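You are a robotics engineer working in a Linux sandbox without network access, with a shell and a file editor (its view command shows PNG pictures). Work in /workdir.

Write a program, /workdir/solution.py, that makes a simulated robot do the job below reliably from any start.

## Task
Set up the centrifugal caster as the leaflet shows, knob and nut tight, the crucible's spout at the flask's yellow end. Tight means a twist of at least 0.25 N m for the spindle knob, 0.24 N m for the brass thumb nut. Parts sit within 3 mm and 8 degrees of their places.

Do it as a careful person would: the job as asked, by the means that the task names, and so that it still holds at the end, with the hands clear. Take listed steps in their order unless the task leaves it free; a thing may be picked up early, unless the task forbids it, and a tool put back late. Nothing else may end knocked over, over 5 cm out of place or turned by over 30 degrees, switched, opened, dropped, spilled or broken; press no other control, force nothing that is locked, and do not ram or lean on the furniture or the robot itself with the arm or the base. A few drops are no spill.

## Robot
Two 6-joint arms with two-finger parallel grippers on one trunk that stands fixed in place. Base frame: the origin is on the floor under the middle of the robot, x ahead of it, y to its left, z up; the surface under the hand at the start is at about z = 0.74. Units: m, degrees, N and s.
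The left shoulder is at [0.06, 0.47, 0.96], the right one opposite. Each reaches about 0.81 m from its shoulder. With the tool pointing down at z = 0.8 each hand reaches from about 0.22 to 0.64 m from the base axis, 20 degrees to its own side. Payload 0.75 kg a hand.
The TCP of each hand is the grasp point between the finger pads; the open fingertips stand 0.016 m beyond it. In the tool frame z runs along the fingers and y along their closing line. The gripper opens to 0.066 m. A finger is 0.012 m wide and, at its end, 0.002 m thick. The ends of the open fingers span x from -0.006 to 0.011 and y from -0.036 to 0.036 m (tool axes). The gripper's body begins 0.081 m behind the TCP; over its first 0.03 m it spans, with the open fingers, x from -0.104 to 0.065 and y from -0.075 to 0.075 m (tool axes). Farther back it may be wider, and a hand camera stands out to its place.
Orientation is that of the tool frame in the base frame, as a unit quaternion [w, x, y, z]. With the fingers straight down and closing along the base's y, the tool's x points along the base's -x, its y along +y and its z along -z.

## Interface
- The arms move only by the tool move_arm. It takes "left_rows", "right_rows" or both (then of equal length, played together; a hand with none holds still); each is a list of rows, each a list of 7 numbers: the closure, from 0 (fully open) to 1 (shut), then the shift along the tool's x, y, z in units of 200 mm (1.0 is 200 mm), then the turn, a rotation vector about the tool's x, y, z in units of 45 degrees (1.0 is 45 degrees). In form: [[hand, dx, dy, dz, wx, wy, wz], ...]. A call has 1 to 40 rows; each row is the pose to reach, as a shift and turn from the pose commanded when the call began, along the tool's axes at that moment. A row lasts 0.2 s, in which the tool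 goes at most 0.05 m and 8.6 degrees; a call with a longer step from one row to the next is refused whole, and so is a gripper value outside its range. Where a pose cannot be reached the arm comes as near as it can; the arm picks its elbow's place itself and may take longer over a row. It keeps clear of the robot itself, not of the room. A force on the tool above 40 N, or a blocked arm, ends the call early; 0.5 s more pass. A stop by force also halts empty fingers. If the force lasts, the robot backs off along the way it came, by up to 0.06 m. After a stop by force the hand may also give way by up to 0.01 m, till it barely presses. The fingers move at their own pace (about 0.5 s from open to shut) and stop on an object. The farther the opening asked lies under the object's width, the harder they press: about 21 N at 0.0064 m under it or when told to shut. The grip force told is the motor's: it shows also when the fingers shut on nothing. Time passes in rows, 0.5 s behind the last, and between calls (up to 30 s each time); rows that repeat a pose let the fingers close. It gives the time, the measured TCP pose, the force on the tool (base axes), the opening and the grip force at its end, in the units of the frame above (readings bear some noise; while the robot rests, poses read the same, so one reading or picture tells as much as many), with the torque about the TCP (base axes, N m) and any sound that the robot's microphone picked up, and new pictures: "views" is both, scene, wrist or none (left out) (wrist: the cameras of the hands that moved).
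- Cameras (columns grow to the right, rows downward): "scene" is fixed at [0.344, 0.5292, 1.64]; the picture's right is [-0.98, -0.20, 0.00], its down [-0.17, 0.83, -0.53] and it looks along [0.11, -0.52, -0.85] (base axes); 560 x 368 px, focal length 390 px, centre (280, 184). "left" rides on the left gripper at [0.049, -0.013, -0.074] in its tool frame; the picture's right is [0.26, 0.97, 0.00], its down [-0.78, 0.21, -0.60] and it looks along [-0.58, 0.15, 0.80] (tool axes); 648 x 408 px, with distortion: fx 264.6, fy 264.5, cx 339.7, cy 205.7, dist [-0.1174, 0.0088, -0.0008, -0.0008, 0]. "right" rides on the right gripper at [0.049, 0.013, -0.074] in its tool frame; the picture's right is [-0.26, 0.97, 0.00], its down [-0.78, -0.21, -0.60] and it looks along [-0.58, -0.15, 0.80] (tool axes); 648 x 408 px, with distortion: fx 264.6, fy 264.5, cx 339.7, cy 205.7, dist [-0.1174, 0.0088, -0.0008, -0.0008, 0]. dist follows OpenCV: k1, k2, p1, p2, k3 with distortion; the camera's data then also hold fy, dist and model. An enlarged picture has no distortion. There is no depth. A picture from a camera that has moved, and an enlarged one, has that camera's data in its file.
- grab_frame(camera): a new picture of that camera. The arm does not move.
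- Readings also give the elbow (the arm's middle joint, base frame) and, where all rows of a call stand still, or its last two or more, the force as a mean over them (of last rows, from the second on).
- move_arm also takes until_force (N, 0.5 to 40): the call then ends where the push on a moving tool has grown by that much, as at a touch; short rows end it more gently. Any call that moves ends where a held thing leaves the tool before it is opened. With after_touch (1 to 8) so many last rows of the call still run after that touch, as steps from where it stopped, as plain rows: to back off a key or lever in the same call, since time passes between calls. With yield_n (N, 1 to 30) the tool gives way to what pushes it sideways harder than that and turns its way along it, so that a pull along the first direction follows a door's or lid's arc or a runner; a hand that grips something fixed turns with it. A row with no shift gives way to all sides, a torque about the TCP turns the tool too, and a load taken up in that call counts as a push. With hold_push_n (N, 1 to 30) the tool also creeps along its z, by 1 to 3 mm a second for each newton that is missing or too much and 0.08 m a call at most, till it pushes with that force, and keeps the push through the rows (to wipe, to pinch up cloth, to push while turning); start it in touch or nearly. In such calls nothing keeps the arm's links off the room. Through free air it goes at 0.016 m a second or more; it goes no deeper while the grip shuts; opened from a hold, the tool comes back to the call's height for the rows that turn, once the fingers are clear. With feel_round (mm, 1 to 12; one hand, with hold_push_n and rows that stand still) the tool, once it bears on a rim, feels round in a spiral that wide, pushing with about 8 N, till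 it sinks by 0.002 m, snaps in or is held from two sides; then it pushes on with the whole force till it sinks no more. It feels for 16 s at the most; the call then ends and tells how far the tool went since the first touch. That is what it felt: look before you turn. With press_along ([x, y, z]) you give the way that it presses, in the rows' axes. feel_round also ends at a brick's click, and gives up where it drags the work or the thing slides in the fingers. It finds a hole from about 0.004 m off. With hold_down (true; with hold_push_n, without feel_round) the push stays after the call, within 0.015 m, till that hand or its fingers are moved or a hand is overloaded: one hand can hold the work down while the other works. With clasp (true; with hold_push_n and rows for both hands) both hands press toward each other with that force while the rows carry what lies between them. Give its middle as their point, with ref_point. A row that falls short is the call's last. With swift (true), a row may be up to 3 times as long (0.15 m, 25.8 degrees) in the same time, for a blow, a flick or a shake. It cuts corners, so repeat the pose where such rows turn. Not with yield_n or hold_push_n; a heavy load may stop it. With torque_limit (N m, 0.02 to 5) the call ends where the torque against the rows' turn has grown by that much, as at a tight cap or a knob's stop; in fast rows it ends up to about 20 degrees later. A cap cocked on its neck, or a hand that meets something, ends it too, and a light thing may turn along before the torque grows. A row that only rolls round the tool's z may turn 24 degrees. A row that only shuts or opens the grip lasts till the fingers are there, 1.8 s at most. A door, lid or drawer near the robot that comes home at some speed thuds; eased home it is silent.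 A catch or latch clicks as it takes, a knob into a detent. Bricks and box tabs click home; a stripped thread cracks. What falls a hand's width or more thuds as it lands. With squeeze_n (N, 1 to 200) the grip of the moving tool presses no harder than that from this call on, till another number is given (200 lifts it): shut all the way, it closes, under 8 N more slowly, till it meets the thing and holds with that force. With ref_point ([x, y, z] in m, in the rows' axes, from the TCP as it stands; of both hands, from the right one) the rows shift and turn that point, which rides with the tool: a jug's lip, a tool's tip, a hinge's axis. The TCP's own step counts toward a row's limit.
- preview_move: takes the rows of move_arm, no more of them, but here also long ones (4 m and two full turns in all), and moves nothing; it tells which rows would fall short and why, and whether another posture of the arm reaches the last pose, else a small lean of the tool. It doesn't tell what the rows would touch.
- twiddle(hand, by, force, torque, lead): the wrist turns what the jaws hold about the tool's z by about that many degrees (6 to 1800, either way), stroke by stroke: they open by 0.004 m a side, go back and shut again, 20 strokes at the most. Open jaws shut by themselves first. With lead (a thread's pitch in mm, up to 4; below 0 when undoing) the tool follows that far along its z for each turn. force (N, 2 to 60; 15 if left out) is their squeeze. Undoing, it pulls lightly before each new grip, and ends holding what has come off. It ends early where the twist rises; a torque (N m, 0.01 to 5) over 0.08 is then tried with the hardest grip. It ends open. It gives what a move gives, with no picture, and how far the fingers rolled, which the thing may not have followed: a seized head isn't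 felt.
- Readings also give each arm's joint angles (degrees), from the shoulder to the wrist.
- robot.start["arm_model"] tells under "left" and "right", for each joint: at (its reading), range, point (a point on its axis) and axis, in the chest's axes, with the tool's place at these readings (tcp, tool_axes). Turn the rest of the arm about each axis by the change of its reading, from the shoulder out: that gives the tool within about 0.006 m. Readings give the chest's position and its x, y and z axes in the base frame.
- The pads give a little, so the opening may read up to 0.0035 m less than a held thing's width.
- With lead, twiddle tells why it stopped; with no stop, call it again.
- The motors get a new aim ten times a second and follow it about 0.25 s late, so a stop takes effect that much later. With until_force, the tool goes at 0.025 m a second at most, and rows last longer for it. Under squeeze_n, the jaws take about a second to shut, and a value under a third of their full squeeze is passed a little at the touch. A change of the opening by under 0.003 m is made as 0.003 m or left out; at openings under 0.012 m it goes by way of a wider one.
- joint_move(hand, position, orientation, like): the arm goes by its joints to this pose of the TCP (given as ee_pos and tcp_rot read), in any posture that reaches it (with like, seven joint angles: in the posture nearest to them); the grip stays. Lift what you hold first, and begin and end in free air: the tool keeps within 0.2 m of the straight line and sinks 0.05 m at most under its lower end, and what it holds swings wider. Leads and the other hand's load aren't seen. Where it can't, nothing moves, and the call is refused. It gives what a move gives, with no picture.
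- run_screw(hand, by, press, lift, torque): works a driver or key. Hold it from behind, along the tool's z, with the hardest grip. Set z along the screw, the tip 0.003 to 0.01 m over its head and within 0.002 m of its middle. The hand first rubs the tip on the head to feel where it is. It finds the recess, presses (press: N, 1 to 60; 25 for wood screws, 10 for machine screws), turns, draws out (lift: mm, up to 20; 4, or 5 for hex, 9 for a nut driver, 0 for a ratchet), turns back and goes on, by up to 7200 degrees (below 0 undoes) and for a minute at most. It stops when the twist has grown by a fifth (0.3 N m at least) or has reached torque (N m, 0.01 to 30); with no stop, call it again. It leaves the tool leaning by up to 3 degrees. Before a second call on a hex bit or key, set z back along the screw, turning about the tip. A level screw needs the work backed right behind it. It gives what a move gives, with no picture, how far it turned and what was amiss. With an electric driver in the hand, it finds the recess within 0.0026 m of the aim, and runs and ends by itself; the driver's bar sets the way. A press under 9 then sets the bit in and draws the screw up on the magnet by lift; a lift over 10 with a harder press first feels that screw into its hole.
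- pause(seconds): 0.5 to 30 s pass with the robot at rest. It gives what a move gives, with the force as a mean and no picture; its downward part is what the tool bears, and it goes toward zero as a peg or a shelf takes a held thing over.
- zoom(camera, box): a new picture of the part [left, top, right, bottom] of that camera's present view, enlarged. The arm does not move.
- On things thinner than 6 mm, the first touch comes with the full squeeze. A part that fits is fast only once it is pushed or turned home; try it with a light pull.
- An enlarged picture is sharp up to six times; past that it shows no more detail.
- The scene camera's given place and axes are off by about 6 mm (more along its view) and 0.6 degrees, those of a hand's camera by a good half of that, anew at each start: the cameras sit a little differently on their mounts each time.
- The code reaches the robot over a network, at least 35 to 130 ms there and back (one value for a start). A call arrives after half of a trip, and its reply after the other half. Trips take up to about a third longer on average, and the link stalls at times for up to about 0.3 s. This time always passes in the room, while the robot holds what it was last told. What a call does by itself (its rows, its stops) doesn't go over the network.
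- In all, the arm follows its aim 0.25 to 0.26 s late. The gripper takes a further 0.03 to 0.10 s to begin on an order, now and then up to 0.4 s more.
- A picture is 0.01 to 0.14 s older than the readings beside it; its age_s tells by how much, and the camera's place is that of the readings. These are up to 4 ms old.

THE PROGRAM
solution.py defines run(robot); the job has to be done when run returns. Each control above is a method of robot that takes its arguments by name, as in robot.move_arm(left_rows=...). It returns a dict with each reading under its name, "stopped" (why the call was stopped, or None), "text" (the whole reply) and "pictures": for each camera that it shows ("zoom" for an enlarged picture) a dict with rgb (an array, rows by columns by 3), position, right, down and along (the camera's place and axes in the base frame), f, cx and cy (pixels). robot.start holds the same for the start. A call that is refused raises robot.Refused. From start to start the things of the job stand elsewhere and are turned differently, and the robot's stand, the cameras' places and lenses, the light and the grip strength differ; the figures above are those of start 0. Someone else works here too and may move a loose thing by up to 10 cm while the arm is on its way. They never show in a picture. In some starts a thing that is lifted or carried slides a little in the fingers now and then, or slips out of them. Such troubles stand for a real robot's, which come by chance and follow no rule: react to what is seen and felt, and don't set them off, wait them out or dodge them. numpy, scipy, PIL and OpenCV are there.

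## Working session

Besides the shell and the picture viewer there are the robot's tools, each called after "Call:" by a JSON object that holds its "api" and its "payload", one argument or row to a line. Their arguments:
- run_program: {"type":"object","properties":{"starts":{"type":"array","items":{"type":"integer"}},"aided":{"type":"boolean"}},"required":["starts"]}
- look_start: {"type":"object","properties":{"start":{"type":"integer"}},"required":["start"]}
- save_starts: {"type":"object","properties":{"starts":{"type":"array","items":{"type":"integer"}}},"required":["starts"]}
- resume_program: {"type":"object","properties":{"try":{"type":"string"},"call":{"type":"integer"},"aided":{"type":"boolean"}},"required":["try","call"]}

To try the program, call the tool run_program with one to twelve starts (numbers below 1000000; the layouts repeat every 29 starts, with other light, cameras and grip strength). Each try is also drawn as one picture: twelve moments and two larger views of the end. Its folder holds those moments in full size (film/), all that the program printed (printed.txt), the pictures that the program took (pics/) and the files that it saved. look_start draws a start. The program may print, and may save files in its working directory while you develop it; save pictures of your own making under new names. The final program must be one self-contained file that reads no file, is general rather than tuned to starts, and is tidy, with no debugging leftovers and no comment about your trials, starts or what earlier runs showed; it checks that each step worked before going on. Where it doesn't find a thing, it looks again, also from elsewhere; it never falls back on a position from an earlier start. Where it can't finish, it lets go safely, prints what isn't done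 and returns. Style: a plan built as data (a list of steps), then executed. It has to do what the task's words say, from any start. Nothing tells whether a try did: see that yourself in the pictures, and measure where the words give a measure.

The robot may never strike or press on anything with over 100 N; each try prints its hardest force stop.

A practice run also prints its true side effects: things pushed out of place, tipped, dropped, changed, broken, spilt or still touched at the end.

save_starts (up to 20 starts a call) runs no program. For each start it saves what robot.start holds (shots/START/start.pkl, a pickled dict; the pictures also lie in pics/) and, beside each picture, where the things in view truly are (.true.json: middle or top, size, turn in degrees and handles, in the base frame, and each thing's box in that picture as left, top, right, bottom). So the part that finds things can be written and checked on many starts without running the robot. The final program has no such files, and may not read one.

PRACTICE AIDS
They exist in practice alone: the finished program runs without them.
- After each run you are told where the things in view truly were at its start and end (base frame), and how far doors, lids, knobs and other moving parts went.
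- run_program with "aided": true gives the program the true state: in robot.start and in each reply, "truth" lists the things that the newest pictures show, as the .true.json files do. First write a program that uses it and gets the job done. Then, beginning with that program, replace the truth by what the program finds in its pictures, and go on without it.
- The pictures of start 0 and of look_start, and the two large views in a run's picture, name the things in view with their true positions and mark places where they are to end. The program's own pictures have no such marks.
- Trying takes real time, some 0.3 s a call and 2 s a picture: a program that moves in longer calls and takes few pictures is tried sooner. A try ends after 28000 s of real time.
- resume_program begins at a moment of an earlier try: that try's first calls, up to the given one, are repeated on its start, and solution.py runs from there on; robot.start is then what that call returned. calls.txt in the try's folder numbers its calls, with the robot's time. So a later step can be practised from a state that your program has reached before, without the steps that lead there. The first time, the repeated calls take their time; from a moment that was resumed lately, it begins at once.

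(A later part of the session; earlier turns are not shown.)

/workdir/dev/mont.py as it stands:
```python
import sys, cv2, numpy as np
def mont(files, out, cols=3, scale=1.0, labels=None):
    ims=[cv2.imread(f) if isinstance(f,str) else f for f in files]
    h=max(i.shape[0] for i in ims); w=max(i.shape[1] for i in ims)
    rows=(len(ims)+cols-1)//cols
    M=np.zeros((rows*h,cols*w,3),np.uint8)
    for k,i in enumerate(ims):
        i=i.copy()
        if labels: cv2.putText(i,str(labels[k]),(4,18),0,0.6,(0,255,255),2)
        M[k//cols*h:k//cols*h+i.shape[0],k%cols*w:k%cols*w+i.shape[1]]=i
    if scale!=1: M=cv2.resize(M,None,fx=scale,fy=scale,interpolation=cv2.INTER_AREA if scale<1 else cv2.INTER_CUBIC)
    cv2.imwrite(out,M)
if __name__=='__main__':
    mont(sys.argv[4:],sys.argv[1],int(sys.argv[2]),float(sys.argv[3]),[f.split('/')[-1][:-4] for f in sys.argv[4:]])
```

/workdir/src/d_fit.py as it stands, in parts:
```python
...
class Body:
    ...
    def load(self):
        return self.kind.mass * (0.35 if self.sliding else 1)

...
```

```bash
cd /workdir; cat src/j_plan.py; cat src/g_*.py
```

```text
# ------------------------------------------------------------------ the plan

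# seat: the part's place on the base or the arm; thread: how far over it the part is left, to be screwed down;
# entries: how far over that it meets a pin or a rim; loose: no pin centres it; aside: from how far to the side
# it comes, where it would hide its seat; swing: how far it may be turned above its last pin. In mm, degrees, N m.
Task = namedtuple("Task", "action part on seat entries loose aside swing thread twist",
                  defaults=[None, None, (), False, 0, 0, 0, 0])
PLAN = [
    Task("locate", "base"),
    Task("find", "parts"),
    Task("make room for", "arm"),
    Task("fit", "arm", "base", (0, 0, 62), entries=[38, 35, 9], aside=70, swing=24),
    Task("fit", "collar", "base", (0, 0, 74), entries=[26]),
    Task("square", "arm", "base", (0, 0, 62)),
    Task("fit", "knob", "base", (0, 0, 84), entries=[7], thread=9),
    Task("tighten", "knob", "base", (0, 0, 84), entries=[16], twist=0.25),
    Task("fit", "large weight", "arm", (-120, 0, 12), entries=[52.5]),
    Task("fit", "large weight", "arm", (-120, 0, 24), entries=[40.5]),
    Task("fit", "small weight", "arm", (-120, 0, 36), entries=[28.5]),
    Task("fit", "nut", "arm", (-120, 0, 48), entries=[9.5], thread=7),
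    Task("tighten", "nut", "arm", (-120, 0, 48), entries=[16.5], twist=0.24),
    Task("fit", "cradle", "arm", (142, 0, 12), entries=[7]),
    Task("fit", "carriage", "arm", (68, 0, 12), entries=[7]),
    Task("fit", "crucible", "arm", (68, 0, 20), entries=[8], loose=True),
    Task("fit", "flask", "arm", (142, 0, 21), entries=[45, 32], loose=True),
]
FITS = [task for task in PLAN if task.action == "fit"]
ATTEMPTS = 10


class Job(Fitter):
    def seat_of(self, task):
        return Seat(self.base if task.on == "base" else self.rotor, pose((task.seat + UP * task.thread) * MM),
                    np.array(task.entries) * MM, task.loose, task.aside * MM, task.swing * DEG)

    def part_for(self, task):
        """A loose part of the kind that the step needs. What has gone missing is searched for first, on the
        bench and on its seat, beginning where it was last."""
        seat = self.seat_of(task)
        if any(seat.catches(part.T) for part in self.lost):
            self.search_seat(task.part, seat)
        self.search_lost()
        self.search_seat(task.part, seat)
        parts = [part for part in self.loose if part.name == task.part]
        if not parts:
            raise Trouble(f"no {task.part} is to be seen")
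        return min(parts, key=lambda part: norm((part.T - seat.T)[:3, 3]))

    def search_lost(self):
        """Look for the parts that have gone missing, and set those upright that have fallen over."""
        for _ in range(3):
            for part in list(self.lost):
                if not self.survey([part.name], part.T[:3, 3]):
                    self.lost.remove(part)
            fallen = [part for part in self.loose if part.name in FALLS]
            if not fallen:
                return
            for part in fallen:
                self.tip_up(part)

    def tip_up(self, part):
        """Give a fallen part most of a quarter turn and let it go on an edge, so that it tips onto its next face."""
        shoulder = self.hands_by(part.T[:3, 3])[0].shoulder
        on_edge = part.shape.on_edge(ry(FALLS[part.name].tipping * DEG))
        with self.imagine(without=[part]):
            spots = free_poses(self, Body(part.name, part.T, shape=Shape().joined(part.shape, on_edge)))
        spots.sort(key=lambda spot: spot[0] + 20 * abs(norm(spot[1][:2, 3] - shoulder[:2]) - 0.42))
        goal = min((T @ on_edge for _, T in spots[:24] + [(0, part.T)]),
                   key=lambda goal: [best_move(self, part, start, goal).cost for start in (part.T, None)])
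        move = self.ready_move(part, goal)
        hand = move.hand
        print(f"tipping up the {part.name}")
        self.grab(part, move)
        self.lift(hand)
        self.travel(hand, raised(move.goal, 0.02) @ inv(part.T))
        self.lower_anywhere(hand)
        self.miss(part)
        hand.follow(hand.line(hand.T @ pose(-0.05 * UP), 0.01), free=False)

    def ready_move(self, part, goal, lift=0.04, caught=False):
        """The move that takes the part to a goal, after laying it down elsewhere if that helps.
        One that is caught on its pin is taken from there if at all possible."""
        ideal = best_move(self, part, None, goal, lift)
        for tolerance in (3, 5, 7, np.inf, np.inf) if ideal.hand else ():
            self.draw_out(part)
            direct = best_move(self, part, part.T, goal, lift)
            if direct.cost < ideal.cost + tolerance or direct.hand and caught:
                return direct
            detour = stopover(self, part, pickups(self, part), ideal)
            if not detour.hand and direct.cost > ideal.cost + 7:
                detour = stopover(self, part, pickups(self, part, 400), ideal)
                detour = detour if detour.hand else self.cleared_stopover(part, ideal)
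            if direct.hand and not detour.hand:
                return direct
            detour = detour if detour.hand else stopover(self, part, pickups(self, part), toward=ideal.hand)
            if detour.hand:
                self.shift(part, detour)
        self.miss(part)
        raise Trouble(f"no grasp takes the {part.name} to its place")

    def draw_out(self, part):
        """Slide a part that cannot be picked up to a better place."""
        move = NO_MOVE if part.T[2, 3] > BENCH + 0.03 or pickups(self, part, 1) else slide_for(self, part)
        if move.hand:
            self.slide(part, move)

    def cleared_stopover(self, part, then):
        """A stopover that is made free by laying the parts there aside."""
        others = [other for other in self.loose if other is not part and other.name not in ("arm", "flask")]
        firsts = pickups(self, part, 400)
        with self.imagine(without=others):
            wanted = stopover(self, part, firsts, then)
        if not wanted.hand:
            return wanted
        kept_free = Body(part.name, wanted.goal)
        for other in others:
            if part.shape.distance(apply(inv(wanted.goal) @ other.T, other.shape.skin)) < 0.025:
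                firsts = pickups(self, other)
                self.obstacles.append(kept_free)
                aside = stopover(self, other, firsts)
                self.obstacles.pop()
                if aside.hand:
                    self.shift(other, aside)
        return stopover(self, part, pickups(self, part, 400), then)

    def put_on(self, part, seat):
        """Take a part to its seat and see that it sits there."""
        move = self.ready_move(part, seat.T, seat.entries[0] + 0.03, seat.catches(part.T))
        hand, seat = move.hand, seat._replace(place=inv(seat.anchor.T) @ move.goal)
        self.grab(part, move)
        try:
            self.mount(hand, seat)
        except Trouble as trouble:
            fell_on = part.held and not hand.holds() and norm(seat.miss(hand)[:2]) < 0.01
            if not (fell_on or part.held and seat.catches(hand.T @ part.T) and not seat.loose):
                raise
            print(f"fit the {part.name}: {trouble}")
            self.let_go(hand)
            self.recover()
        self.inspect(hand, part, seat, seat.bears(part.T) and not seat.loose)
        if not seat.bears(part.T):
            raise Trouble(f"the {part.name} does not sit right")

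    def attach(self, part):
        """Count a part as one with the arm from now on."""
        self.loose = [other for other in self.loose if other is not part]
        if self.rotor:
            self.rotor.shape = self.rotor.shape.joined(part.shape, inv(self.rotor.T) @ part.T)
        else:
            self.rotor = part

    @contextmanager
    def imagine(self, tasks=(), without=()):
        """For a while, think of these steps, from the first on, as done and of these parts as gone."""
        loose, rotor = self.loose, self.rotor
        self.loose = [part for part in loose if part not in without]
        for task in tasks:
            self.attach(Body(task.part, self.seat_of(task).T))
        yield
        self.loose, self.rotor = loose, rotor

    # -------------------------------------------------------------- the steps

    def locate(self, _):
        self.base = None
        for hand in self.hands:
            hand.jump(joints_for(hand.shoulder, hand.home))
        self.find_base()

    def find(self, _):
        wanted = Counter(task.part for task in FITS) - Counter(part.name for part in self.loose)
        missing = self.survey(sorted(wanted.elements(), key=lambda name: -KINDS[name].patch[4]))
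        if missing:
            raise Trouble("not to be seen: " + ", ".join(missing))
        self.find_leaflet()

    def make_room_for(self, _):
        """Move away the parts that would be hard to get at once the arm is on."""
        self.search_lost()
        arm = [part for part in self.loose if part.name == "arm"]
        for part in [part for part in self.loose if part not in arm]:
            number = max(k for k, task in enumerate(FITS) if task.part == part.name)
            with self.imagine(FITS[:number], arm):
                later = best_move(self, part, part.T, None)
            if later.cost < 1 and not later.grasp.slant:
                continue
            self.draw_out(part)
            firsts = pickups(self, part)
            if firsts and (later.cost > firsts[0].cost + 1 or later.grasp.slant):
                with self.imagine(FITS[:number]):
                    detour = stopover(self, part, firsts, best_move(self, part, None, self.seat_of(FITS[number]).T))
                if detour.hand:
                    self.shift(part, detour)

    def fit(self, task):
        seat, part = self.seat_of(task), self.part_for(task)
        if not seat.bears(part.T):
            self.put_on(part, seat)
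        if not task.thread:
            self.attach(part)

    def square(self, task):
        self.nudge_arm(self.seat_of(task).T)

    def tighten(self, task):
        part = self.part_for(task)
        self.screw(part, self.seat_of(task), task.twist)
        self.attach(part)

    # -------------------------------------------------------------- when a step goes wrong

    def recover(self):
        """Get the hands free of whatever they touch, and lay down what they hold."""
        for hand in self.hands:
            if hand.held and not hand.holds():
                self.miss(hand.held)
            if not hand.held:
                hand.grip(min(WIDEST, hand.gap + 0.012))
            if hand.T[2, 3] < 1.0 and not (self.base and self.passes(hand, hand.T, 0.019)):
                hand.draw_near()
                hand.rise(0.06, 0.01)
            hand.renew_aim()
            if hand.held:
                self.put_aside(hand)

    def carry_out(self, task):
        """Do a step, trying again where it goes wrong. Gives whether it is done."""
        for attempt in range(ATTEMPTS):
            try:
                if attempt:
                    self.recover()
                getattr(self, task.action.replace(" ", "_"))(task)
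                return True
            except (Trouble, self.robot.Refused) as trouble:
                print(f"{task.action} the {task.part}: {trouble}")
        return False

    def withdraw(self):
        for attempt in range(5):
            with suppress(Trouble, self.robot.Refused):
                for hand in self.hands:
                    if hand.held and attempt > 2:
                        self.lower_anywhere(hand)
                self.recover()
                for hand in self.hands:
                    self.travel(hand, hand.home)
                return


def run(robot):
    job = Job(robot)
    left = list(dropwhile(job.carry_out, PLAN))
    job.withdraw()
    print("Not done: " + "; ".join(f"{task.action} the {task.part}" for task in left) if left
          else "The caster is set up.")
# ------------------------------------------------------------------ what is where

FLASK_ON_REST = 6 * MM
VIEWS = [(0.36, 0.10), (0.22, 0.12), (0.47, 0.15), (0.52, 0.30), (0.36, 0.32), (0.22, 0.33),
         (0.29, 0.02), (0.42, 0.23), (0.29, 0.22), (0.56, 0.42), (0.42, 0.45)]


def resting_height(body):
    return BENCH + FLASK_ON_REST * (body.name == "flask")


class Workplace:
    """The two hands and all that they have seen."""

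    def __init__(self, robot):
        self.robot, self.hands = robot, [Hand(robot, side) for side in ("left", "right")]
        self.base, self.rotor, self.rest, self.leaflet, self.loose = None, None, None, None, []
        self.lost, self.obstacles, self.misgrasps = [], [], Counter()

    def things(self):
        return [body for body in [self.base, self.rotor, self.rest, self.leaflet] + self.loose + self.obstacles
                if body and not body.held]

    def screens(self, hand):
        return [hand.jaws()] + [body for body in [hand.held] + self.things() if body and body not in self.obstacles]

    def miss(self, part):
        """Take in that a part is no longer where it was thought to be."""
        for hand in self.hands:
            if hand.held is part:
                hand.empty()
        self.loose.remove(part)
        self.lost.append(Body(FALLS[part.name].part, part.T) if part.name in FALLS else part)

    # -------------------------------------------------------------- moving clear of things

    def gap_around(self, T, shape, skip=None, far=0.02):
        """The room between a shape at T and the things."""
        skin = apply(T, shape.skin)
        low, high = skin.min(0), skin.max(0)
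        for thing in self.things():
            theirs, their_low, their_high = thing.extent()
            if thing is not skip and max(*(low - their_high), *(their_low - high)) < far:
                far = thing.shape.distance(apply(inv(thing.T), skin), far)
                far = shape.distance(apply(inv(T), theirs), far)
        return far

    def headroom(self, points):
        """The room over the bench and over low things that may stand beside the parts."""
        return (points[:, 2] - BENCH - 0.045 * (abs(points[:, 1] - self.base.T[1, 3]) > 0.41)).min()

    def clearance(self, hand, T, opening, skip=None):
        """The room around the fingers, and around the rest of the gripper and the forearm."""
        fingers = self.gap_around(T, jaws_shape(round(opening / MM)), skip)
        q = joints_for(hand.shoulder, T)
        forearm = self.gap_around(pose(wrist_of(T), rz(q[0]) @ ry(q[1] + q[2] - np.pi / 2)), FOREARM_SHAPE)
        return fingers, min(self.gap_around(T, GRIPPER, skip), forearm, self.headroom(apply(T, GRIPPER.skin)))

    def crossing(self, hand, start, goal):
        """Poses from one to the other that are in reach, turning either way round, or None."""
        spin = Rotation.from_matrix(goal[:3, :3] @ start[:3, :3].T).as_quat()
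        short = wrap(2 * np.arctan2(spin[2], spin[3]))
        for angle in (short, short - np.copysign(2 * np.pi, short)):
< truncated lines 319-344 >
...> 0.06:
                self.travel(other, other.home)
        start = hand.T
        for height in np.arange(min(start[2, 3], goal[2, 3]), 1.12, 0.02):
            ends = [raised(T, max(0, height - T[2, 3])) for T in (start, goal)]
            poses = self.crossing(hand, *ends)
            if poses and (not self.base or all(self.passes(hand, T, 0.016) for T in poses)):
                down = np.linspace(ends[1][2, 3] - goal[2, 3], 0, int((ends[1][2, 3] - goal[2, 3]) / 0.02) + 2)
                if hand.held:
                    hand.follow(hand.line(ends[0]))
                across = poses[1:] if hand.held else hand.line(ends[0], 0.03) + poses
                hand.follow(across + [raised(goal, dz) for dz in down])
                return
        raise Trouble(f"the {hand.side} hand has no clear way")

    def set_jaws(self, hand, opening):
        """Open or close the empty fingers, once they have risen clear of things."""
        for _ in range(3 if self.base and opening != hand.opening else 0):
            if self.gap_around(hand.T, hand.jaws().shape) < 0.012:
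                hand.rise(0.02, 0.01)
        hand.grip(opening)

    # -------------------------------------------------------------- looking

    def measure(self, hand, picture, free, reach, start=None):
        """Fit the bodies and the hand's pose to a picture; keep the result if the first body fits."""
        bodies, before = list(free), {body: body.T for body in free}
        carrier, covariance = fit([picture], hand.T, slack(8, 8, 2.5, 2.5), free, self.screens(hand), reach, start)
        first = bodies[0]
        if first in self.loose and first.kind.symmetry == 1:
            wrong = first.support < 0.48 or marks_support(picture, carrier, first, self.screens(hand)) < 0.42
        else:
            wrong = first.support < (0.55 if first in self.loose else 0.5)
        if wrong or first.seen < 40:
            for body in bodies:
                body.T = before[body]
            return False
        hand.learn(carrier, 6 * covariance[:6, :6] + np.diag(slack(0.1, 0.1, 0.05, 0.05) ** 2))
        change = covariance[6:, :6] @ np.linalg.solve(covariance[:6, :6], between(carrier, hand.T))
        for body, x in zip(bodies, change.reshape(-1, 6)):
            body.T = body.T @ step(x)
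        return True

    def look(self, hand, free, doubt, focus=None):
        """Look closely at the first of these bodies, which may seem off by `doubt`, and at what is held."""
        target = next(iter(free))
        focus = apply(target.T, target.shape.corners) if focus is None else focus
        points = apply(inv(hand.T), focus)
        if hand.held:
            near = apply(hand.held.T, hand.held.shape.skin)
            points = np.vstack([points, near[norm(near) < 0.07]])
        picture = hand.picture(points, doubt + 3 * MM)
        if hand.held:
            self.find_held(hand, picture)
        expected, middle = target.T, focus.mean(0)
        ray = middle - (hand.T @ hand.mount)[:3, 3]
        start = None
        if doubt > 3 * MM:
            spins = (0,) if target.kind.symmetry == ROUND or doubt < 8 * MM else (-4 * DEG, 0, 4 * DEG)
            depths = np.linspace(-doubt, doubt, 2 * int(doubt / norm(ray) * 25) + 3) * 0.7
            snap(picture, hand.T, target, [pose(middle + unit(ray) * depth, rz(spin)) @ pose(-middle) @ expected
                                           for depth, spin in product(depths, spins)], self.screens(hand), doubt)
            if target.name == "arm" and target in self.loose:
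                slide_along(picture, hand.T, target, self.screens(hand), doubt)
            start, target.T = expected @ inv(target.T) @ hand.T, expected
        depths = apply(in_camera(picture, hand.T, target), outline(picture, hand.T, target, most=100)[0])[:, 2]
        return self.measure(hand, picture, free, 3.5 * MM * picture.f / np.median([*depths, norm(ray)]), start)

    def find_held(self, hand, picture):
        """Measure how the part sits in the fingers, where it may have slid or swung."""
        part, screens = hand.held, self.screens(hand)
        if not hand.holds():
            raise Trouble(f"the {part.name} is not in the fingers")
        if not in_sight(picture, hand.T, part, screens, 0.35):
            return
        before, swings = part.T, [(0,), (-6, -3, 3, 6), (-24, -18, -12), (12, 18, 24)]
        groups = [[pose(PAD - hand.T[2, :3] * drop, ry(angle * DEG)) @ pose(-PAD) @ before for angle in angles]
                  for drop, angles in product((0, 0.014), swings)]
        settle(picture, hand.T, part, groups, screens, 8 * MM)
        if part.support < 0.4:
            part.T = before
            raise Trouble(f"the {part.name} does not show in the fingers")

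    def sight(self, hand, part, doubt):
        """Look closely at a part that lies on the bench, or at the stretch of it near the fingers."""
        skin = apply(part.T, part.shape.skin)
        away = norm(skin - hand.T[:3, 3])
        lift, tilt = (6, 4) if part.propped else (0.5, 4) if part.name in FALLS else (0.2, 0.1)
        free = {part: slack(15, lift, tilt, 8 * (part.kind.symmetry < ROUND))}
        return self.look(hand, free, doubt, skin[away < np.hypot(away.min(), 0.08)])

    # -------------------------------------------------------------- searching

    def search(self, hand, picture, name, propped=False):
        """The thing of this name, lying flat or propped on something, that the picture shows and a closer
        look confirms, with that closer picture."""
        screens, kind, found = self.screens(hand), KINDS[name], []
        view = PlanView(picture, hand.T, [body for body in screens if body is not self.rest])
        if self.base:
            view.seen &= (abs(GRID - self.base.T[:2, 3] + (0.1, 0)) < (0.38, 0.45)).all(-1)
        for poses in view.guesses(kind, 3 if propped else 8):
            body = Body(name, poses[0])
            rests = map(kind.shape.on_edge, tilts(12, 8, 16, 28)) if propped \
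                else [pose(UP * (resting_height(body) - BENCH))]
            score = snap(picture, hand.T, body, [T @ rest for T, rest in product(poses, rests)], screens, 0.01)
            enough = 0.25 if kind.tint == GREEN else 0.32 if name in FALLS else 0.42
            if score > enough and share_seen(picture, hand.T, body, screens) > 0.6:
                found.append((score, body))
        for _, body in sorted(found, key=lambda guess: -guess[0])[:3]:
            close = hand.picture(apply(inv(hand.T) @ body.T, body.shape.corners), 0.012)
            if self.confirm(hand, close, body, screens, view.bench):
                return body, close
        return None, None

    def confirm(self, hand, picture, body, screens, bench):
        """Whether the body, as it is or turned to look much alike, has the picture's edges and its own tint."""
        marked, propped, results = body.kind.symmetry == 1 and body.name != "base", body.propped, []
        guesses = [body.T, body.T @ body.shape.end_for_end] if marked else [body.T]
        if body.kind.symmetry <= 2 and (body.name in FALLS or not marked):
            guesses += [T @ pose(R=rz(np.pi / 2)) for T in guesses]
        turns = np.array(list(product(*[(-5, 0, 5) if propped else (0,)] * 2, (-6, -3, -1.5, 0, 1.5, 3, 6)))) * DEG
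        for guess in guesses:
            snap(picture, hand.T, body, [guess @ pose(R=turn(vector)) for vector in turns], screens, 0.012)
            if body.name == "arm":
                fit([picture], hand.T, slack(), {body: slack(8, 8, 1, 4)}, screens, 14)
                slide_along(picture, hand.T, body, screens, 0.08)
            for reach in (24, 14, 7)[not propped:]:
                fit([picture], hand.T, slack(), {body: slack(8, 8, 3, 4)}, screens, reach)
            marks = np.nan_to_num(marks_support(picture, hand.T, body, screens)) if marked else 1
            results.append((marks, body.support, body.T))
        marks, body.support, body.T = max(results, key=lambda result: result[0] + result[1])
        x, y, z, length, width = np.array(body.kind.patch) * MM
        spots = [(x + a * length, y + b * width, z) for a, b in product(np.linspace(-0.42, 0.42, 8), repeat=2)]
        uv = picture.project(apply(in_camera(picture, hand.T, body), spots))
        u, v = uv[picture.shows(uv)].astype(int).T
        tinted = (likeness(picture.tone[v, u] @ TINT.T - bench, body.kind.tint) > 0.2).sum() > 0.25 * len(spots)
        height = body.extent()[1][2] if propped else body.T[2, 3]
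        lies = abs(height - resting_height(body)) < (0.025 if self.base else 0.07) \
            and tilt_of(body.T) < (45 if propped else 12) * DEG
        enough = (0.45 if body.name == "arm" else 0.6) + 0.1 * (propped or body.name in FALLS)
        return marks > 0.5 and body.support > enough and tinted and lies

    def views(self, near=None):
        """The hands' places for a look at the bench; those that show the point `near` come first."""
        views = [(hand, pose((x, y * hand.sign, 1.02), DOWN)) for some in (VIEWS[:3], VIEWS[3:6], VIEWS[6:])
                 for hand in self.hands for x, y in some]
        return views if near is None else sorted(views, key=lambda view: norm(view[1][:2, 3] + (0.08, 0) - near[:2]))

    def views_of(self, hand, spot):
        """The hand's places for a look at a spot from its own side."""
        heading = np.arctan2(*(spot - hand.shoulder)[1::-1])
        views = [pose((*spot[:2], 0.98), rz(heading + aside * DEG)) @ pose((-back, 0, 0), tool_turn(0, 0.4))
                 for back, aside in ((0.08, 0), (0.1, 15), (0.1, -15), (0.13, 0), (0.16, 0), (0.2, 0))]
        return [(hand, view) for view in views if hand.strain(view) < np.inf]

    def hands_by(self, spot):
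        return sorted(self.hands, key=lambda hand: norm(hand.shoulder - spot))

    def pictures(self, views):
        """Go to one view after another and give the hand with its picture."""
        for hand, view in views:
            self.set_jaws(hand, WIDEST)
            self.travel(hand, view)
            if hand.mount is not hand.told_mount or hand.calibrate():
                yield hand, hand.picture()

    def find_base(self):
        """Find the caster's base, and set the readings of both hands right by it."""
        for finder, picture in self.pictures(self.views()):
            rough, _ = self.search(finder, picture, "base")
            if rough and all(self.orient(hand, rough.T[:3, 3]) for hand in self.hands_by(rough.T[:3, 3])):
                return
            self.base = None
        raise Trouble("the caster's base is not to be seen")

    def orient(self, hand, spot):
        """Look at the base from the hand's own side. The first hand to see it fixes its pose."""
        for _, picture in self.pictures(self.views_of(hand, spot)):
            known, self.base = self.base, None
            seen, close = self.search(hand, picture, "base")
            self.base = known or seen and self.base_with_pin(hand, seen.T)
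            if seen and self.base:
                ends = round(wrap(yaw_of(self.base.T) - yaw_of(seen.T)) / np.pi)
                start = self.base.T @ inv(seen.T @ pose(R=rz(ends * np.pi))) @ hand.T
                if self.measure(hand, close, {self.base: slack()}, 6, start):
                    return True
            self.base = known
        return False

    def base_with_pin(self, hand, T):
        """The base seen at T, put level and square on the bench and turned as its drive pin shows, or None."""
        ends = [T, T @ pose(R=rz(np.pi))]
        hub = hand.picture(apply(inv(hand.T) @ T, circle(36, 66) * MM))
        contrasts = np.array([pin_contrast(hub, hand, end) for end in ends])
        if not contrasts.max() > 2 * contrasts.min():
            return None
        T = ends[contrasts.argmax()]
        skew = wrap(yaw_of(T), np.pi / 2)
        square = flattened(T) @ pose(R=rz(-skew * (abs(skew) < 10 * DEG)))
        return Body("base", flattened(pose(wrist_of(hand.T) - wrist_of(square @ inv(T) @ hand.T)) @ square))

    def survey(self, names, near=None):
        """Look from one place after another till these things are found. Gives what is still missing."""
        names = list(names)
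        for hand, picture in self.pictures(self.views(near) if names else ()):
            if share_seen(picture, hand.T, self.base, self.screens(hand)) > 0.5:
                self.look(hand, {self.base: slack()}, 0.015)
            for name in list(names):
                body = self.recognise(hand, picture, name, near is not None)
                if body and self.take_in(body):
                    names.remove(name)
            if not names:
                break
        return names

    def recognise(self, hand, picture, name, lost):
        """The part as the picture shows it, or None. One that was lost may also have fallen over or be propped up."""
        def evidence(body):
            return (body.support - 0.5) * body.seen if body else -np.inf

        ways = [name] + [way for way, fall in FALLS.items() if fall.part == name and lost]
        flat = max((self.search(hand, picture, way)[0] for way in ways), key=evidence)
        if lost and name != "flask" and (not flat or flat.propped or flat.support < 0.7):
            propped, _ = self.search(hand, picture, name, True)
            if propped and propped.propped and evidence(propped) > 0.9 * evidence(flat):
                return propped
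        if flat:
            eye = (hand.T @ hand.mount)[:3, 3]
            ray = flat.T[:3, 3] - eye
            flat.T = pose(eye + ray * (resting_height(flat) - eye[2]) / ray[2], rz(yaw_of(flat.T)))
        return flat

    def take_in(self, body):
        """Count a part among the loose ones, unless a known thing is in its place."""
        if self.gap_around(body.T, body.shape, self.rest) < -5 * MM or \
                any(norm((body.T - other.T)[:3, 3]) < 0.02 for other in self.loose):
            return False
        self.loose.append(body)
        if body.name == "flask" and not self.rest:
            self.rest = Body("rest", flattened(body.T), shape=FLASK_REST)
        return True

    def find_leaflet(self):
        """Find the leaflet's stand with the scene camera, which the known things set right."""
        scene = self.robot.start["pictures"]["scene"]
        camera, pictures = camera_pose(scene), [Picture(scene)]
        for hand in self.hands:
            self.travel(hand, hand.home)
            picture = Picture(self.robot.grab_frame(camera="scene")["pictures"]["scene"])
            _, uv, normal = map(np.vstack, zip(*[outline(picture, camera, body, (), 80) for body in self.things()]))
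            picture.centre = picture.centre + best_shift(picture, uv, normal, 16, 1)[0]
            pictures.append(picture)
        score, T = leaflet_in(pictures, camera, self.base)
        if score < 0.25:
            raise Trouble("the leaflet is not to be seen")
        self.leaflet = Body("leaflet", T, shape=LEAFLET)
```

View /workdir/runs/053_start144/film/11_608s.png

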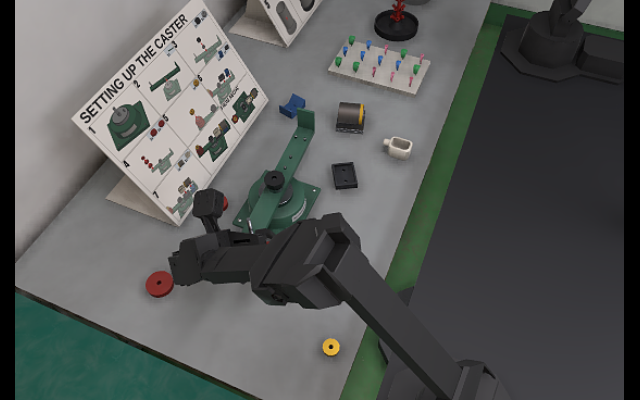

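```bash
cd /workdir; sed -n 1,125p src/h_grasp.py; sed -n 207,240p src/h_grasp.py; sed -n 10,158p src/i_skills.py
```

```text
# ------------------------------------------------------------------ choosing grasps

# Where the fingers take a part, in its own frame (mm, degrees): the place of the pads, the headings that
# they may lean toward, the part's width there, the least height of a fingertip, the opening to come with,
# the cants to choose from, and a cost.
Pinch = namedtuple("Pinch", "at headings width tip opening cants cost")
LEVEL, CANTED = (0,), (0, -7, 7)
PINCHES = {
    "arm": [Pinch((24, 0, 0), (0, 180), 40, 1, 54, (0, -4, 4, -8, 8), 0)],
    "collar": [Pinch((0, 0, 0), (0,), 32, 1.5, 52, LEVEL, 0)],
    "knob": [Pinch((0, 0, 0), (22.5,), 41, 5, 58, LEVEL, 0)],
    "large weight": [Pinch((0, 0, 0), (0,), 52, 1.5, 66, LEVEL, 0)],
    "small weight": [Pinch((0, 0, 0), (0,), 40, 1.5, 58, LEVEL, 0)],
    "nut": [Pinch((0, 0, 0), (15,), 30.5, 3, 48, LEVEL, 0)],
    "carriage": [Pinch((0, 0, 0), (0,), 49.6, 2, 66, CANTED, 0),
                 Pinch((29.6, 0, 0), (90, -90), 4.3, 10, 15, LEVEL, 1.5)],
    "cradle": [Pinch((0, 0, 0), (0,), 56, 5, 66, CANTED, 0), Pinch((0, 14, 0), (90, -90), 40, 2, 50, LEVEL, 0.5)],
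    "crucible": [Pinch((2, 0, 20), (0, 180), 38, 12, 56, CANTED, 0)]
    + [Pinch((0.6, 14.5 * side, 17), (-90 * side,), 52.6, 11, 66, LEVEL, 2) for side in (-1, 1)],
    "flask": [Pinch((0, 0, 22), (0, 180), 50, 8, 66, (0, -8, 8, -16, 16, -22, 22), 0)],
}
PINCHES.update({name: [Pinch(apply(lying(fall), np.array(fall.at) * MM) / MM, (0, 180), fall.width, 3,
                             min(66, fall.width + 18), LEVEL, 0)] for name, fall in FALLS.items()})
# For sliding alone: the arm by its end plate or its rod, a disc with the shut fingertips in its hole.
DRAGS = {name: [Pinch((0.8, 0, 0), (0,), 0, KINDS[name].shape.corners[:, 2].max() / MM - 3.5, 0, CANTED, 2)]
         for name in ("collar", "knob", "large weight", "small weight", "nut")}
DRAGS["arm"] = [Pinch((179.5, 0, 0), (90, -90), 5, 22, 24, LEVEL, 2),
                Pinch((-120, 0, 0), (0, 90, 180, -90), 8, 20, 26, LEVEL, 2)]
PAD = np.array([3.5, 0, 10]) * MM
TO_EDGE = 0.275  # from the caster's spindle to the front of the bench that it is bolted to
LEANS = np.arange(-24, 49, 4) * DEG
Grasp = namedtuple("Grasp", "G width opening cost slant")
Move = namedtuple("Move", "cost hand grasp goal")
NO_MOVE = Move(np.inf, None, None, None)


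def grasp_for(pinch, heading, lean, cant=0.0):
    """G is the tool's pose in the part's frame."""
    R = tool_turn(heading, lean, cant)
    tips = oblong(-1.3, 8.7, -pinch.opening / 2, pinch.opening / 2, 15) @ R.T
    at = np.maximum(pinch.at - R @ PAD / MM, (-np.inf, -np.inf, pinch.tip - tips[:, 2].min()))
    cost = pinch.cost + ((lean / DEG - 10) / 30) ** 2 + 1.5 * (cant / DEG / max(*pinch.cants, 1)) ** 2
    return Grasp(pose(at * MM, R), pinch.width * MM, pinch.opening * MM, cost, 0.0)


@lru_cache(None)
def grasps(name, sliding):
    def clear(grasp):
        skin, jaws = apply(inv(grasp.G), shape.skin), jaws_shape(round(release_opening(grasp) / MM))
        return min(GRIPPER.distance(skin), shape.distance(apply(grasp.G, GRIPPER.skin))) > 4 * MM \
            and (jaws.distance(skin) > MM or not grasp.width)

    shape, pinches = KINDS[name].shape, PINCHES[name] + DRAGS.get(name, []) * sliding
    return list(filter(clear, (grasp_for(pinch, heading * DEG, lean, cant * DEG) for pinch in pinches
                               for heading, lean, cant in product(pinch.headings, LEANS, pinch.cants)
                               if pinch.width or lean > 22 * DEG)))


def release_opening(grasp):
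    return min(grasp.opening, grasp.width + 0.01)


def backed(T, grasp, height):
    """The tool's pose at this height on its way to a part at T: straight onto it, or slanting under the arm."""
    tool, up = T @ grasp.G, T[:3, 2] if tilt_of(T) < 45 * DEG else UP
    return pose(height * up + min(height, 0.06) * grasp.slant * unit(tool[:3, 0] * (1, 1, 0))) @ tool


def strain_at(hand, grasp, T, lift=0.04, load=0.0, taking=False):
    """The strain with a part at T and above it. The heavy arm may be tipped a little on its way onto the spindle."""
    on_bench = T[2, 3] < BENCH + 0.03
    for angle in np.arange(0, -13, -2.5) if load > HEAVY and not (taking or on_bench) else (0,):
        tool = hand.tipped(T @ grasp.G, T[:3, 3], angle * DEG) if angle else T @ grasp.G
        strain = hand.strain(tool, load, taking and on_bench)
        if strain < np.inf:
            strain = max(strain, hand.strain(raised(tool, lift), load))
        if strain < np.inf:
            break
    return strain - angle


def stances(hand, part, grasp, T, taking, lift=0.04, below=np.inf):
    """The poses like T in which the hand reaches the part with this grasp, by their cost."""
    count = min(part.kind.symmetry, 24)
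    alike = [T @ pose(R=rz(2 * np.pi * k / count)) for k in range(count)]
    costs = [(strain_at(hand, grasp, A, lift, part.load, taking), A) for A in alike]
    return sorted((stance for stance in costs if stance[0] < below), key=itemgetter(0))


def crowding(place, hand, part, grasp, T, taking):
    """The cost of tight room and a blocked view on the way to a part at T; infinite where there is no way."""
    fingers, body, lifting = 1.0, 1.0, taking and T[2, 3] < BENCH + 0.03
    if lifting and part.propped and \
            apply(T @ grasp.G, jaws_shape(round(grasp.opening / MM)).corners)[:, 2].min() < BENCH + MM:
        return np.inf
    overlap = max(0, -place.gap_around(T, part.shape, part)) if lifting else 0
    for height in (0.001 if taking else 0.004, *np.arange(0.02, max(0.07, BENCH + 0.13 - T[2, 3]), 0.02)):
        tool = backed(T, grasp, height)
        fingers, body = np.minimum((fingers, body), place.clearance(
            hand, tool, grasp.opening if taking else release_opening(grasp), part))
        if lifting and height > 0.01:
            fingers = min(fingers, place.gap_around(tool @ inv(grasp.G), part.shape, part) + overlap + 2 * MM)
        if fingers < 0.5 * MM or body < 3 * MM:
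            return np.inf
    hidden = 0.0
    if place.rotor:
        on_arm, (x, y, z) = inv(place.rotor.T) @ T, 0.7 * part.shape.corners.max(0)
        eye = (on_arm @ grasp.G @ hand.mount)[:3, 3]
        hidden = place.rotor.shape.hides(eye, apply(on_arm, oblong(-x, x, -y, y, z)), 0).mean()
    return max(0, 2 - body / 0.008) ** 2 + max(0, 1.25 - fingers / 0.004) ** 2 + 6 * hidden ** 2


def roomiest(place, hand, part, grasp, options, taking):
    """Of these stances the cheapest: its cost, the part's pose and the grasp, made slanting or narrow if need be."""
    best = np.inf, None, grasp
    slants = (0, 0.6, 1.4) if taking and place.rotor else (0,)
    openings = [grasp.opening] + [release_opening(grasp)] * (taking and release_opening(grasp) < grasp.opening)
    for (cost, T), slant, (narrow, opening) in product(options, slants, enumerate(openings)):
        if cost + slant + narrow < best[0]:
            varied = grasp._replace(slant=slant, opening=opening)
            cost += slant + narrow + crowding(place, hand, part, varied, T, taking)
            best = min(best, (cost, T, varied), key=itemgetter(0))
    return best


def slide_for(place, part):
    """The move that slides a part over the bench toward the shoulder, away from the trunk and from other things."""
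    def awkward(T):
        at = apply(T, middle)
        reach = norm(at[:2] - hand.shoulder[:2])
        return max(reach, 0.5) + 2 * max(0, 0.29 - at[0]) - place.gap_around(T, part.shape, part)

    def clear(T):
        x, y, _ = T[:3, 3] - place.base.T[:3, 3]
        return (x > 0.06 - TO_EDGE or T[0, 3] > part.T[0, 3]) and (abs(y) < 0.3 or y * (T - part.T)[1, 3] < 0) \
            and place.gap_around(T, part.shape, part) > least \
            and strain_at(hand, grasp, T) + crowding(place, hand, part, grasp, T, False) < np.inf

    part.sliding, middle = True, np.array(PINCHES[part.name][0].at) * MM
    firsts, best = pickups(place, part), NO_MOVE
    part.sliding, least = False, min(8 * MM, place.gap_around(part.T, part.shape, part) - MM)
    for (cost, hand, grasp, _), way, spin in product(firsts[::6], np.arange(16) * np.pi / 8, (0, -2, 2, -4, 4)):
        pivot, last = (part.T @ grasp.G)[:3, 3], awkward(part.T)
        arm = (pivot - apply(part.T, middle)) * (1, 1, 0)
        trail = np.cross(arm, rz(way)[:, 0])[2] / (arm @ arm + 0.008) + spin * (norm(arm) < 0.05)
        for distance in np.arange(1, 10) * 0.012:
            T = pose(pivot + rz(way)[:, 0] * distance, rz(trail * distance)) @ pose(-pivot) @ part.T
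            if awkward(T) > last - 2 * MM or not clear(T):
                break
            last = awkward(T)
            best = min(best, Move(0.2 * cost + 0.1 * abs(spin) + 100 * last, hand, grasp, T), key=itemgetter(0))
    return best


class Seat(namedtuple("Seat", "anchor place entries loose aside swing")):
    """A part's place on the base or the arm, and the way there as the plan gives it."""

    @property
    def T(self):
        return self.anchor.T @ self.place

    def turned(self, angle):
        return self._replace(place=self.place @ pose(R=rz(angle)))

    def holding(self, hand, height, short=0.0):
        """The tool's pose that holds its part at this height over the seat, or so much nearer to the shoulder."""
        tool = self.T @ pose(UP * height) @ inv(hand.held.T)
        return pose(short * unit((hand.shoulder - wrist_of(tool)) * (1, 1, 0))) @ tool

    def miss(self, hand):
        return between(self.T, hand.T @ hand.held.T)

    def catches(self, T):
        """Whether a part at T is on the seat's pin or within its rim."""
        miss = between(self.T, T)
        return norm(miss[:2]) < 6 * MM and -0.01 < miss[2] < self.entries[0] - 3 * MM

    def bears(self, T):
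        """Whether a part at T sits on the seat; one that is down on its pins is centred by them."""
        miss = between(self.T, T)
        return norm(miss[:2]) < (2.5 if self.loose else 5) * MM and abs(miss[2]) < 3 * MM and norm(miss[3:]) < 6 * DEG

    def mishaps(self):
        """Groups of poses in which a part may be stuck over the seat: tilted, or swung round its first pin."""
        stuck = [[self.T @ pose(UP * height, tilt) for tilt in [np.eye(3)] + tilts(8, 10, 22)]
                 for height in np.arange(0, self.entries[0] + 6 * MM, 5 * MM)]
        swung = [[self.T @ pose(UP * height * MM, ry(tilt * DEG) @ rz(yaw * DEG)) for yaw in range(0, 360, 5)]
                 for height, tilt in ((5, -10), (0, 0), (9, 0)) if self.swing]
        return swung + stuck


class Fitter(Workplace):
    """Takes parts from the bench and puts them on the caster."""

    # -------------------------------------------------------------- taking and letting go

    def approach(self, hand, part, grasp):
        self.set_jaws(hand, grasp.opening)
        tight = [height for height in np.arange(0.06, 0.15, 0.02)
                 if min(self.clearance(hand, backed(part.T, grasp, height), grasp.opening, part)) < 0.012]
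        self.travel(hand, backed(part.T, grasp, max(tight, default=0.04) + 0.02))
        if tight:
            self.look_at_caster(hand, self.rotor or self.base, hand.T[:3, 3], 0.012)
        for height, near, doubt in ((60, 15, 15), (24, 4, 5), (4, 3, 3)):
            hand.go(backed(part.T, grasp, height * MM), near * MM, near * MM, 0.01)
            if not self.sight(hand, part, doubt * MM):
                self.miss(part)
                raise Trouble(f"the {part.name} is not where it was")
        hand.go(part.T @ grasp.G, 1.5 * MM, 1.2 * MM, 3 * MM)
        if norm(between(hand.T, part.T @ grasp.G)[:3]) > 4 * MM:
            raise Trouble(f"the fingers do not get to the {part.name}")

    def pinch(self, hand, part, grasp):
        hand.grip(0.0)
        if abs(hand.gap + 1 * MM - grasp.width) > 3.5 * MM:
            raise Trouble(f"the fingers missed the {part.name}")

    def grab(self, part, move):
        hand, grasp = move.hand, move.grasp
        try:
            self.approach(hand, part, grasp)
            self.pinch(hand, part, grasp)
        except Trouble:
            self.misgrasps[part.name, hand, grasp.width] += part in self.loose
            raise
        middle = apply(inv(hand.T) @ part.T @ grasp.G, PAD)
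        part.T, part.held = pose((0, -middle[1], 0)) @ inv(hand.T) @ part.T, True
        hand.held, hand.grasp, hand.load = part, grasp, part.load

    def lift(self, hand):
        part, grasp, lying = hand.held, hand.grasp, hand.T @ hand.held.T
        away = backed(hand.T @ inv(grasp.G), grasp, 0.04 if grasp.slant else 0.022)
        hand.follow(hand.line(away, 8 * MM), free=False)
        if hand.T[2, 3] < away[2, 3] - 0.013 and hand.effort(hand.q, hand.load) > 0.88:
            hand.strength *= min(hand.effort(hand.q, hand.load), 0.98)
            self.set_down(hand, flattened(hand.T @ part.T, lying[2, 3]))
            raise Trouble(f"the {part.name} is too heavy to lift from there")
        self.check_held(hand)
        if norm(apply(part.T @ grasp.G, PAD) - PAD) > 0.01:
            self.set_down(hand, lying)
            raise Trouble(f"the {part.name} has slid in the fingers")

    def check_held(self, hand):
        near = apply(hand.held.T, hand.held.shape.skin)
        self.find_held(hand, hand.picture(near[norm(near) < 0.1], 8 * MM))

    def let_go(self, hand):
        hand.grip(release_opening(hand.grasp))
        hand.empty()

    def lay_down(self, hand, goal):
        self.travel(hand, raised(goal, 0.02) @ inv(hand.held.T))
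        leeway = 7 * MM
        try:
            self.check_held(hand)
        except Trouble:
            if not hand.holds():
                raise
            leeway = 0.025
        self.set_down(hand, goal, leeway)

    def set_down(self, hand, goal, leeway=7 * MM):
        part = hand.held
        hand.follow(hand.line(raised(goal, -2 * MM) @ inv(part.T), 4 * MM), free=False)
        if apply(hand.T @ part.T, part.shape.corners)[:, 2].min() > goal[2, 3] + leeway:
            self.obstacles.append(Body(part.name, goal))
            raise Trouble(f"something lies where the {part.name} was to be laid")
        self.let_go(hand)
        part.T = flattened(part.T, goal[2, 3])
        hand.rise(0.03, 0.01)
        if not self.sight(hand, part, 8 * MM):
            self.miss(part)
            raise Trouble(f"the {part.name} did not stay where it was laid")

    def shift(self, part, move):
        """Take a part to another place on the bench."""
        self.grab(part, move)
        self.lift(move.hand)
        self.lay_down(move.hand, move.goal)

    def slide(self, part, move):
        """Draw a part nearer while the bench bears most of it."""
        self.grab(part, move)
        move.hand.load *= 0.35
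        self.set_down(move.hand, move.goal)

    def put_aside(self, hand):
        grasp = hand.grasp._replace(G=inv(hand.held.T))
        move = stopover(self, Body(hand.held.name, hand.T @ hand.held.T), [Move(0, hand, grasp, None)])
        if not move.hand:
            raise Trouble(f"there is no place to lay the {hand.held.name} down")
        self.lay_down(hand, move.goal)

    def lower_anywhere(self, hand):
        """Let the held part down onto whatever is under it."""
        while apply(hand.T @ hand.held.T, hand.held.shape.corners)[:, 2].min() > BENCH + 3 * MM:
            height = hand.T[2, 3]
            hand.rise(-6 * MM)
            if hand.T[2, 3] > height - 2 * MM:
                break
        self.let_go(hand)

    # -------------------------------------------------------------- putting parts on the caster
```

```bash
cd /workdir; sed -n 238,298p src/i_skills.py; grep -n "def rise" -A22 src/e_hand.py; grep -n "def draw_near" -A14 src/e_hand.py;  grep -n "def follow" -A22 src/e_hand.py; grep -n "def send" -A40 src/e_hand.py; grep -n "def renew_aim" -A10 src/e_hand.py; cd dev; python3 -c "
from mont import mont
import glob,cv2,numpy as np
fs=sorted(glob.glob('/workdir/runs/053_start144/pics/*.png'),key=lambda f:int(f.split('/')[-1].split('_')[0]))[-4:]
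print(fs)
ims=[cv2.resize(cv2.imread(f),(500,380)) for f in fs]
cv2.imwrite('/tmp/m.png',np.vstack([np.hstack(ims[:2]),np.hstack(ims[2:])]))
import json
for f in fs:
    d=json.load(open(f[:-4]+'.json')); print({k:d[k] for k in ('position','along') if k in d})
"
```

```text
    def lower(self, hand, seat):
        """Lower the held part onto its seat, a piece at a time, working it loose where it sticks."""
        lowest = 0.0 if seat.loose else -2 * MM
        for _ in range(8):
            height = max(seat.miss(hand)[2] - 0.016, lowest)
            self.bring(hand, seat, height)
            if seat.miss(hand)[2] > height + 6 * MM:
                hand.rub(seat.holding(hand, seat.miss(hand)[2]), hand.held.T[:3, 3], *RUBS[0, 1:])
                self.look_at_seat(hand, seat, 2 * MM)
            if seat.miss(hand)[2] < (3 if height == lowest else 1.5) * MM:
                return

    def centre(self, hand, seat):
        """Lift the held part and set it down again till it is in the middle of its seat."""
        for near in np.linspace(0.9, 1.8, 8) * MM:
            self.look_at_seat(hand, seat, 2 * MM)
            if norm(seat.miss(hand)[:2]) < near:
                return
            hand.follow([raised(hand.T, 3 * MM)] + [seat.holding(hand, height * MM) for height in (4, 4, 4, 2, 0.5)],
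                        free=False)

    def mount(self, hand, seat):
        """Put the held part on its seat and let go."""
        swing = seat.miss(hand)[5]
        if not seat.catches(hand.T @ hand.held.T):
            self.lift(hand)
            swing = self.easiest_swing(hand, seat)
            self.hover(hand, seat.turned(swing))
        if seat.swing:
            self.swing_back(hand, seat, swing)
        self.enter(hand, seat)
        self.lower(hand, seat)
        if seat.loose:
            self.centre(hand, seat)
        self.let_go(hand)

    def inspect(self, hand, part, seat, pinned=False):
        """Rise till a part shows on its seat, or till two looks agree on where it is stuck or tilted.
        Of one that was let go down on its pins, fewer edges will do."""
        free, astray = {part: slack(2, 3, 2, 6 * (part.kind.symmetry < ROUND)), **self.caster()}, []
        guesses, foot = [[part.T]] + seat.mishaps(), part.shape.skin[norm(part.shape.skin) < 0.04]
        for _ in range(5):
            hand.rise(0.025, 6 * MM)
            part.T, screens = seat.T, self.screens(hand)
            if not in_sight(hand.view, hand.T, part, screens, 0.4):
                continue
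            self.look_at_seat(hand, seat, 4 * MM)
            focus = np.vstack([apply(seat.T, part.shape.corners), self.around(hand, seat.anchor, seat.T[:3, 3])])
            if (self.look(hand, free, 3 * MM, focus) or pinned and part.support > 0.3) and seat.bears(part.T):
                return
            focus = np.vstack([focus, apply(raised(seat.T, seat.entries[0]), part.shape.corners)])
            picture = hand.picture(apply(inv(hand.T), focus), 0.015)
            settle(picture, hand.T, part, [[T] for T in astray] + guesses, screens, 0.015)
            if apply(inv(seat.T) @ part.T, foot)[:, 2].min() > -3.5 * MM and self.measure(hand, picture, free, 6):
                if seat.bears(part.T) or any(norm(apply(part.T - T, foot)).mean() < 4 * MM for T in astray):
                    return
                astray.append(part.T)
        part.T = seat.T
        self.miss(part)
        raise Trouble(f"the {part.name} does not show on its seat")

304:    def rise(self, height, pace=0.02):
305-        self.follow(self.line(self.eased(raised(self.T, height)), pace), free=False)
306-
307-    def draw_near(self):
308-        """Draw a load that the shoulder cannot lift from here nearer, over whatever bears it."""
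309-        for _ in range(20):
310-            if self.load > HEAVY and not self.lifts(self.q, self.load):
311-                nearer = 0.012 * unit((self.shoulder - self.T[:3, 3]) * (1, 1, 0)) + 6 * MM * UP
312-                self.follow(self.line(pose(nearer) @ self.T, 6 * MM), free=False)
313-
314-    def grip(self, opening):
315-        if opening != self.opening:
316-            self.send([self.aim], [opening])
317-
318-    def holds(self):
319-        return self.gap > max(self.grasp.width - 6 * MM, 0.5 * MM)
320-
321-    def empty(self):
322-        self.held.T, self.held.held = self.T @ self.held.T, False
323-        self.held, self.load = None, 0.0
324-
325-    def strain(self, T, load=0.0, lifting=False):
326-        """How awkward a pose is; infinite where it is out of reach or the load cannot be lifted from it."""
307:    def draw_near(self):
308-        """Draw a load that the shoulder cannot lift from here nearer, over whatever bears it."""
309-        for _ in range(20):
310-            if self.load > HEAVY and not self.lifts(self.q, self.load):
311-                nearer = 0.012 * unit((self.shoulder - self.T[:3, 3]) * (1, 1, 0)) + 6 * MM * UP
312-                self.follow(self.line(pose(nearer) @ self.T, 6 * MM), free=False)
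313-
314-    def grip(self, opening):
315-        if opening != self.opening:
316-            self.send([self.aim], [opening])
317-
318-    def holds(self):
319-        return self.gap > max(self.grasp.width - 6 * MM, 0.5 * MM)
320-
321-    def empty(self):
216:    def follow(self, poses, free=True):
217-        """Go through these poses, one a row, and ease off so that the joints stay where they are.
218-        In free air a share of the miss is allowed for from then on."""
219-        poses = [T if self.reaches(T) else self.eased(T) for T in poses]
220-        path = self.paced([self.readings_for(T) for T in poses])
221-        aims, way = self.leads(path)
222-        self.send(aims + [aims[-1], np.clip(path[-1] - self.lag(path[-1], 0), *JOINT_RANGE)])
223-        if free:
224-            self.aim_known &= abs(self.q - path[-1])[[0, 3, 4, 5]].max() < 1.6 * DEG
225-            if norm(self.T[:3, 3] - poses[-1][:3, 3]) > 0.015:
226-                self.aim_known, self.extra_sag, self.extra_rub = False, np.zeros(6), np.zeros(6)
227-                raise Trouble(f"the {self.side} hand was held up")
228-            miss = 0.25 * np.clip(self.q - path[-1], -0.6 * DEG, 0.6 * DEG) * self.aim_known
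229-            miss[1] *= way[1] > 0 or self.lifts(self.q, self.load)
230-            self.extra_sag += miss
231-            self.extra_rub[1] -= miss[1] * way[1]
232-            self.renew_aim()
233-
234-    def line(self, T, pace=0.02):
235-        """Poses from here to T, with the wrist on a straight line."""
236-        start = self.T
237-        x = between(start, T)
238-        count = int(max(norm(x[:3]) / pace, norm(x[3:]) / (6 * DEG))) + 1
168:    def send(self, aims, openings=None, **options):
169-        """Play these joint aims, one a row."""
170-        rows, last = [], self.aim
171-        for aim, opening in zip(aims, openings or [self.opening] * len(aims)):
172-            x = between(self.read_pose(last), self.read_pose(aim))
173-            count = int(max(norm(x[:3]) / 0.047, norm(x[3:]) / (8.2 * DEG))) + 1
174-            rows += [(last + (aim - last) * k / count, opening) for k in range(1, count + 1)]
175-            last = aim
176-        for first in range(0, len(rows), 40):
177-            part, origin = rows[first:first + 40], self.read_pose(self.aim)
178-            options[self.side + "_rows"] = [
179-                np.r_[1 - opening / WIDEST, between(origin, self.read_pose(aim)) / slack(200, 200, 45, 45)].tolist()
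180-                for aim, opening in part]
181-            self.read(self.robot.move_arm(**options))
182-            self.aim, self.opening = part[-1]
183-            self.aim_known &= "out of reach" not in self.reply["text"]
184-            if self.reply["stopped"]:
185-                self.aim, self.aim_known = self.q, False
186-                raise Trouble(f"the {self.side} arm stopped: {self.reply['stopped']}")
187-
188-    def jump(self, q):
189-        """Go by the joints, after which the motors' aim is known exactly."""
190-        T = self.read_pose(q)
191-        self.read(self.robot.joint_move(
192-            hand=self.side, position=T[:3, 3].tolist(), like=np.insert(q * self.flip / DEG, 2, 0).tolist(),
193-            orientation=np.roll(Rotation.from_matrix(T[:3, :3]).as_quat(), 1).tolist()))
194-        self.aim, self.aim_known = q, True
195-
196-    def renew_aim(self):
197-        if not self.aim_known:
198-            self.jump(np.clip(self.q - self.lag(self.q, 0), *JOINT_RANGE))
199-
200-    def leads(self, path):
201-        """The aims that lead the joints through these readings, and the way that each goes last."""
202-        way, aims = np.zeros(6), []
203-        for last, q in zip([self.q] + path, path):
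204-            way = np.clip(way + (q - last) / (0.08 * DEG), -1, 1)
205-            aims.append(np.clip(q - self.lag(q, way), *JOINT_RANGE))
206-        return aims, way
207-
208-    def paced(self, path):
196:    def renew_aim(self):
197-        if not self.aim_known:
198-            self.jump(np.clip(self.q - self.lag(self.q, 0), *JOINT_RANGE))
199-
200-    def leads(self, path):
201-        """The aims that lead the joints through these readings, and the way that each goes last."""
202-        way, aims = np.zeros(6), []
203-        for last, q in zip([self.q] + path, path):
204-            way = np.clip(way + (q - last) / (0.08 * DEG), -1, 1)
205-            aims.append(np.clip(q - self.lag(q, way), *JOINT_RANGE))
206-        return aims, way
['/workdir/runs/053_start144/pics/357_zoom.png', '/workdir/runs/053_start144/pics/360_zoom.png', '/workdir/runs/053_start144/pics/362_zoom.png', '/workdir/runs/053_start144/pics/364_zoom.png']
{'position': [0.371, 0.2146, 1.0979], 'along': [0.5628, 0.1489, -0.8131]}
{'position': [0.509, 0.4545, 0.8362], 'along': [-0.0036, -0.9958, -0.0919]}
{'position': [0.4989, 0.4056, 0.7975], 'along': [-0.0045, -0.9954, -0.0957]}
{'position': [0.4959, 0.377, 0.7787], 'along': [-0.0066, -0.9956, -0.0932]}
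```

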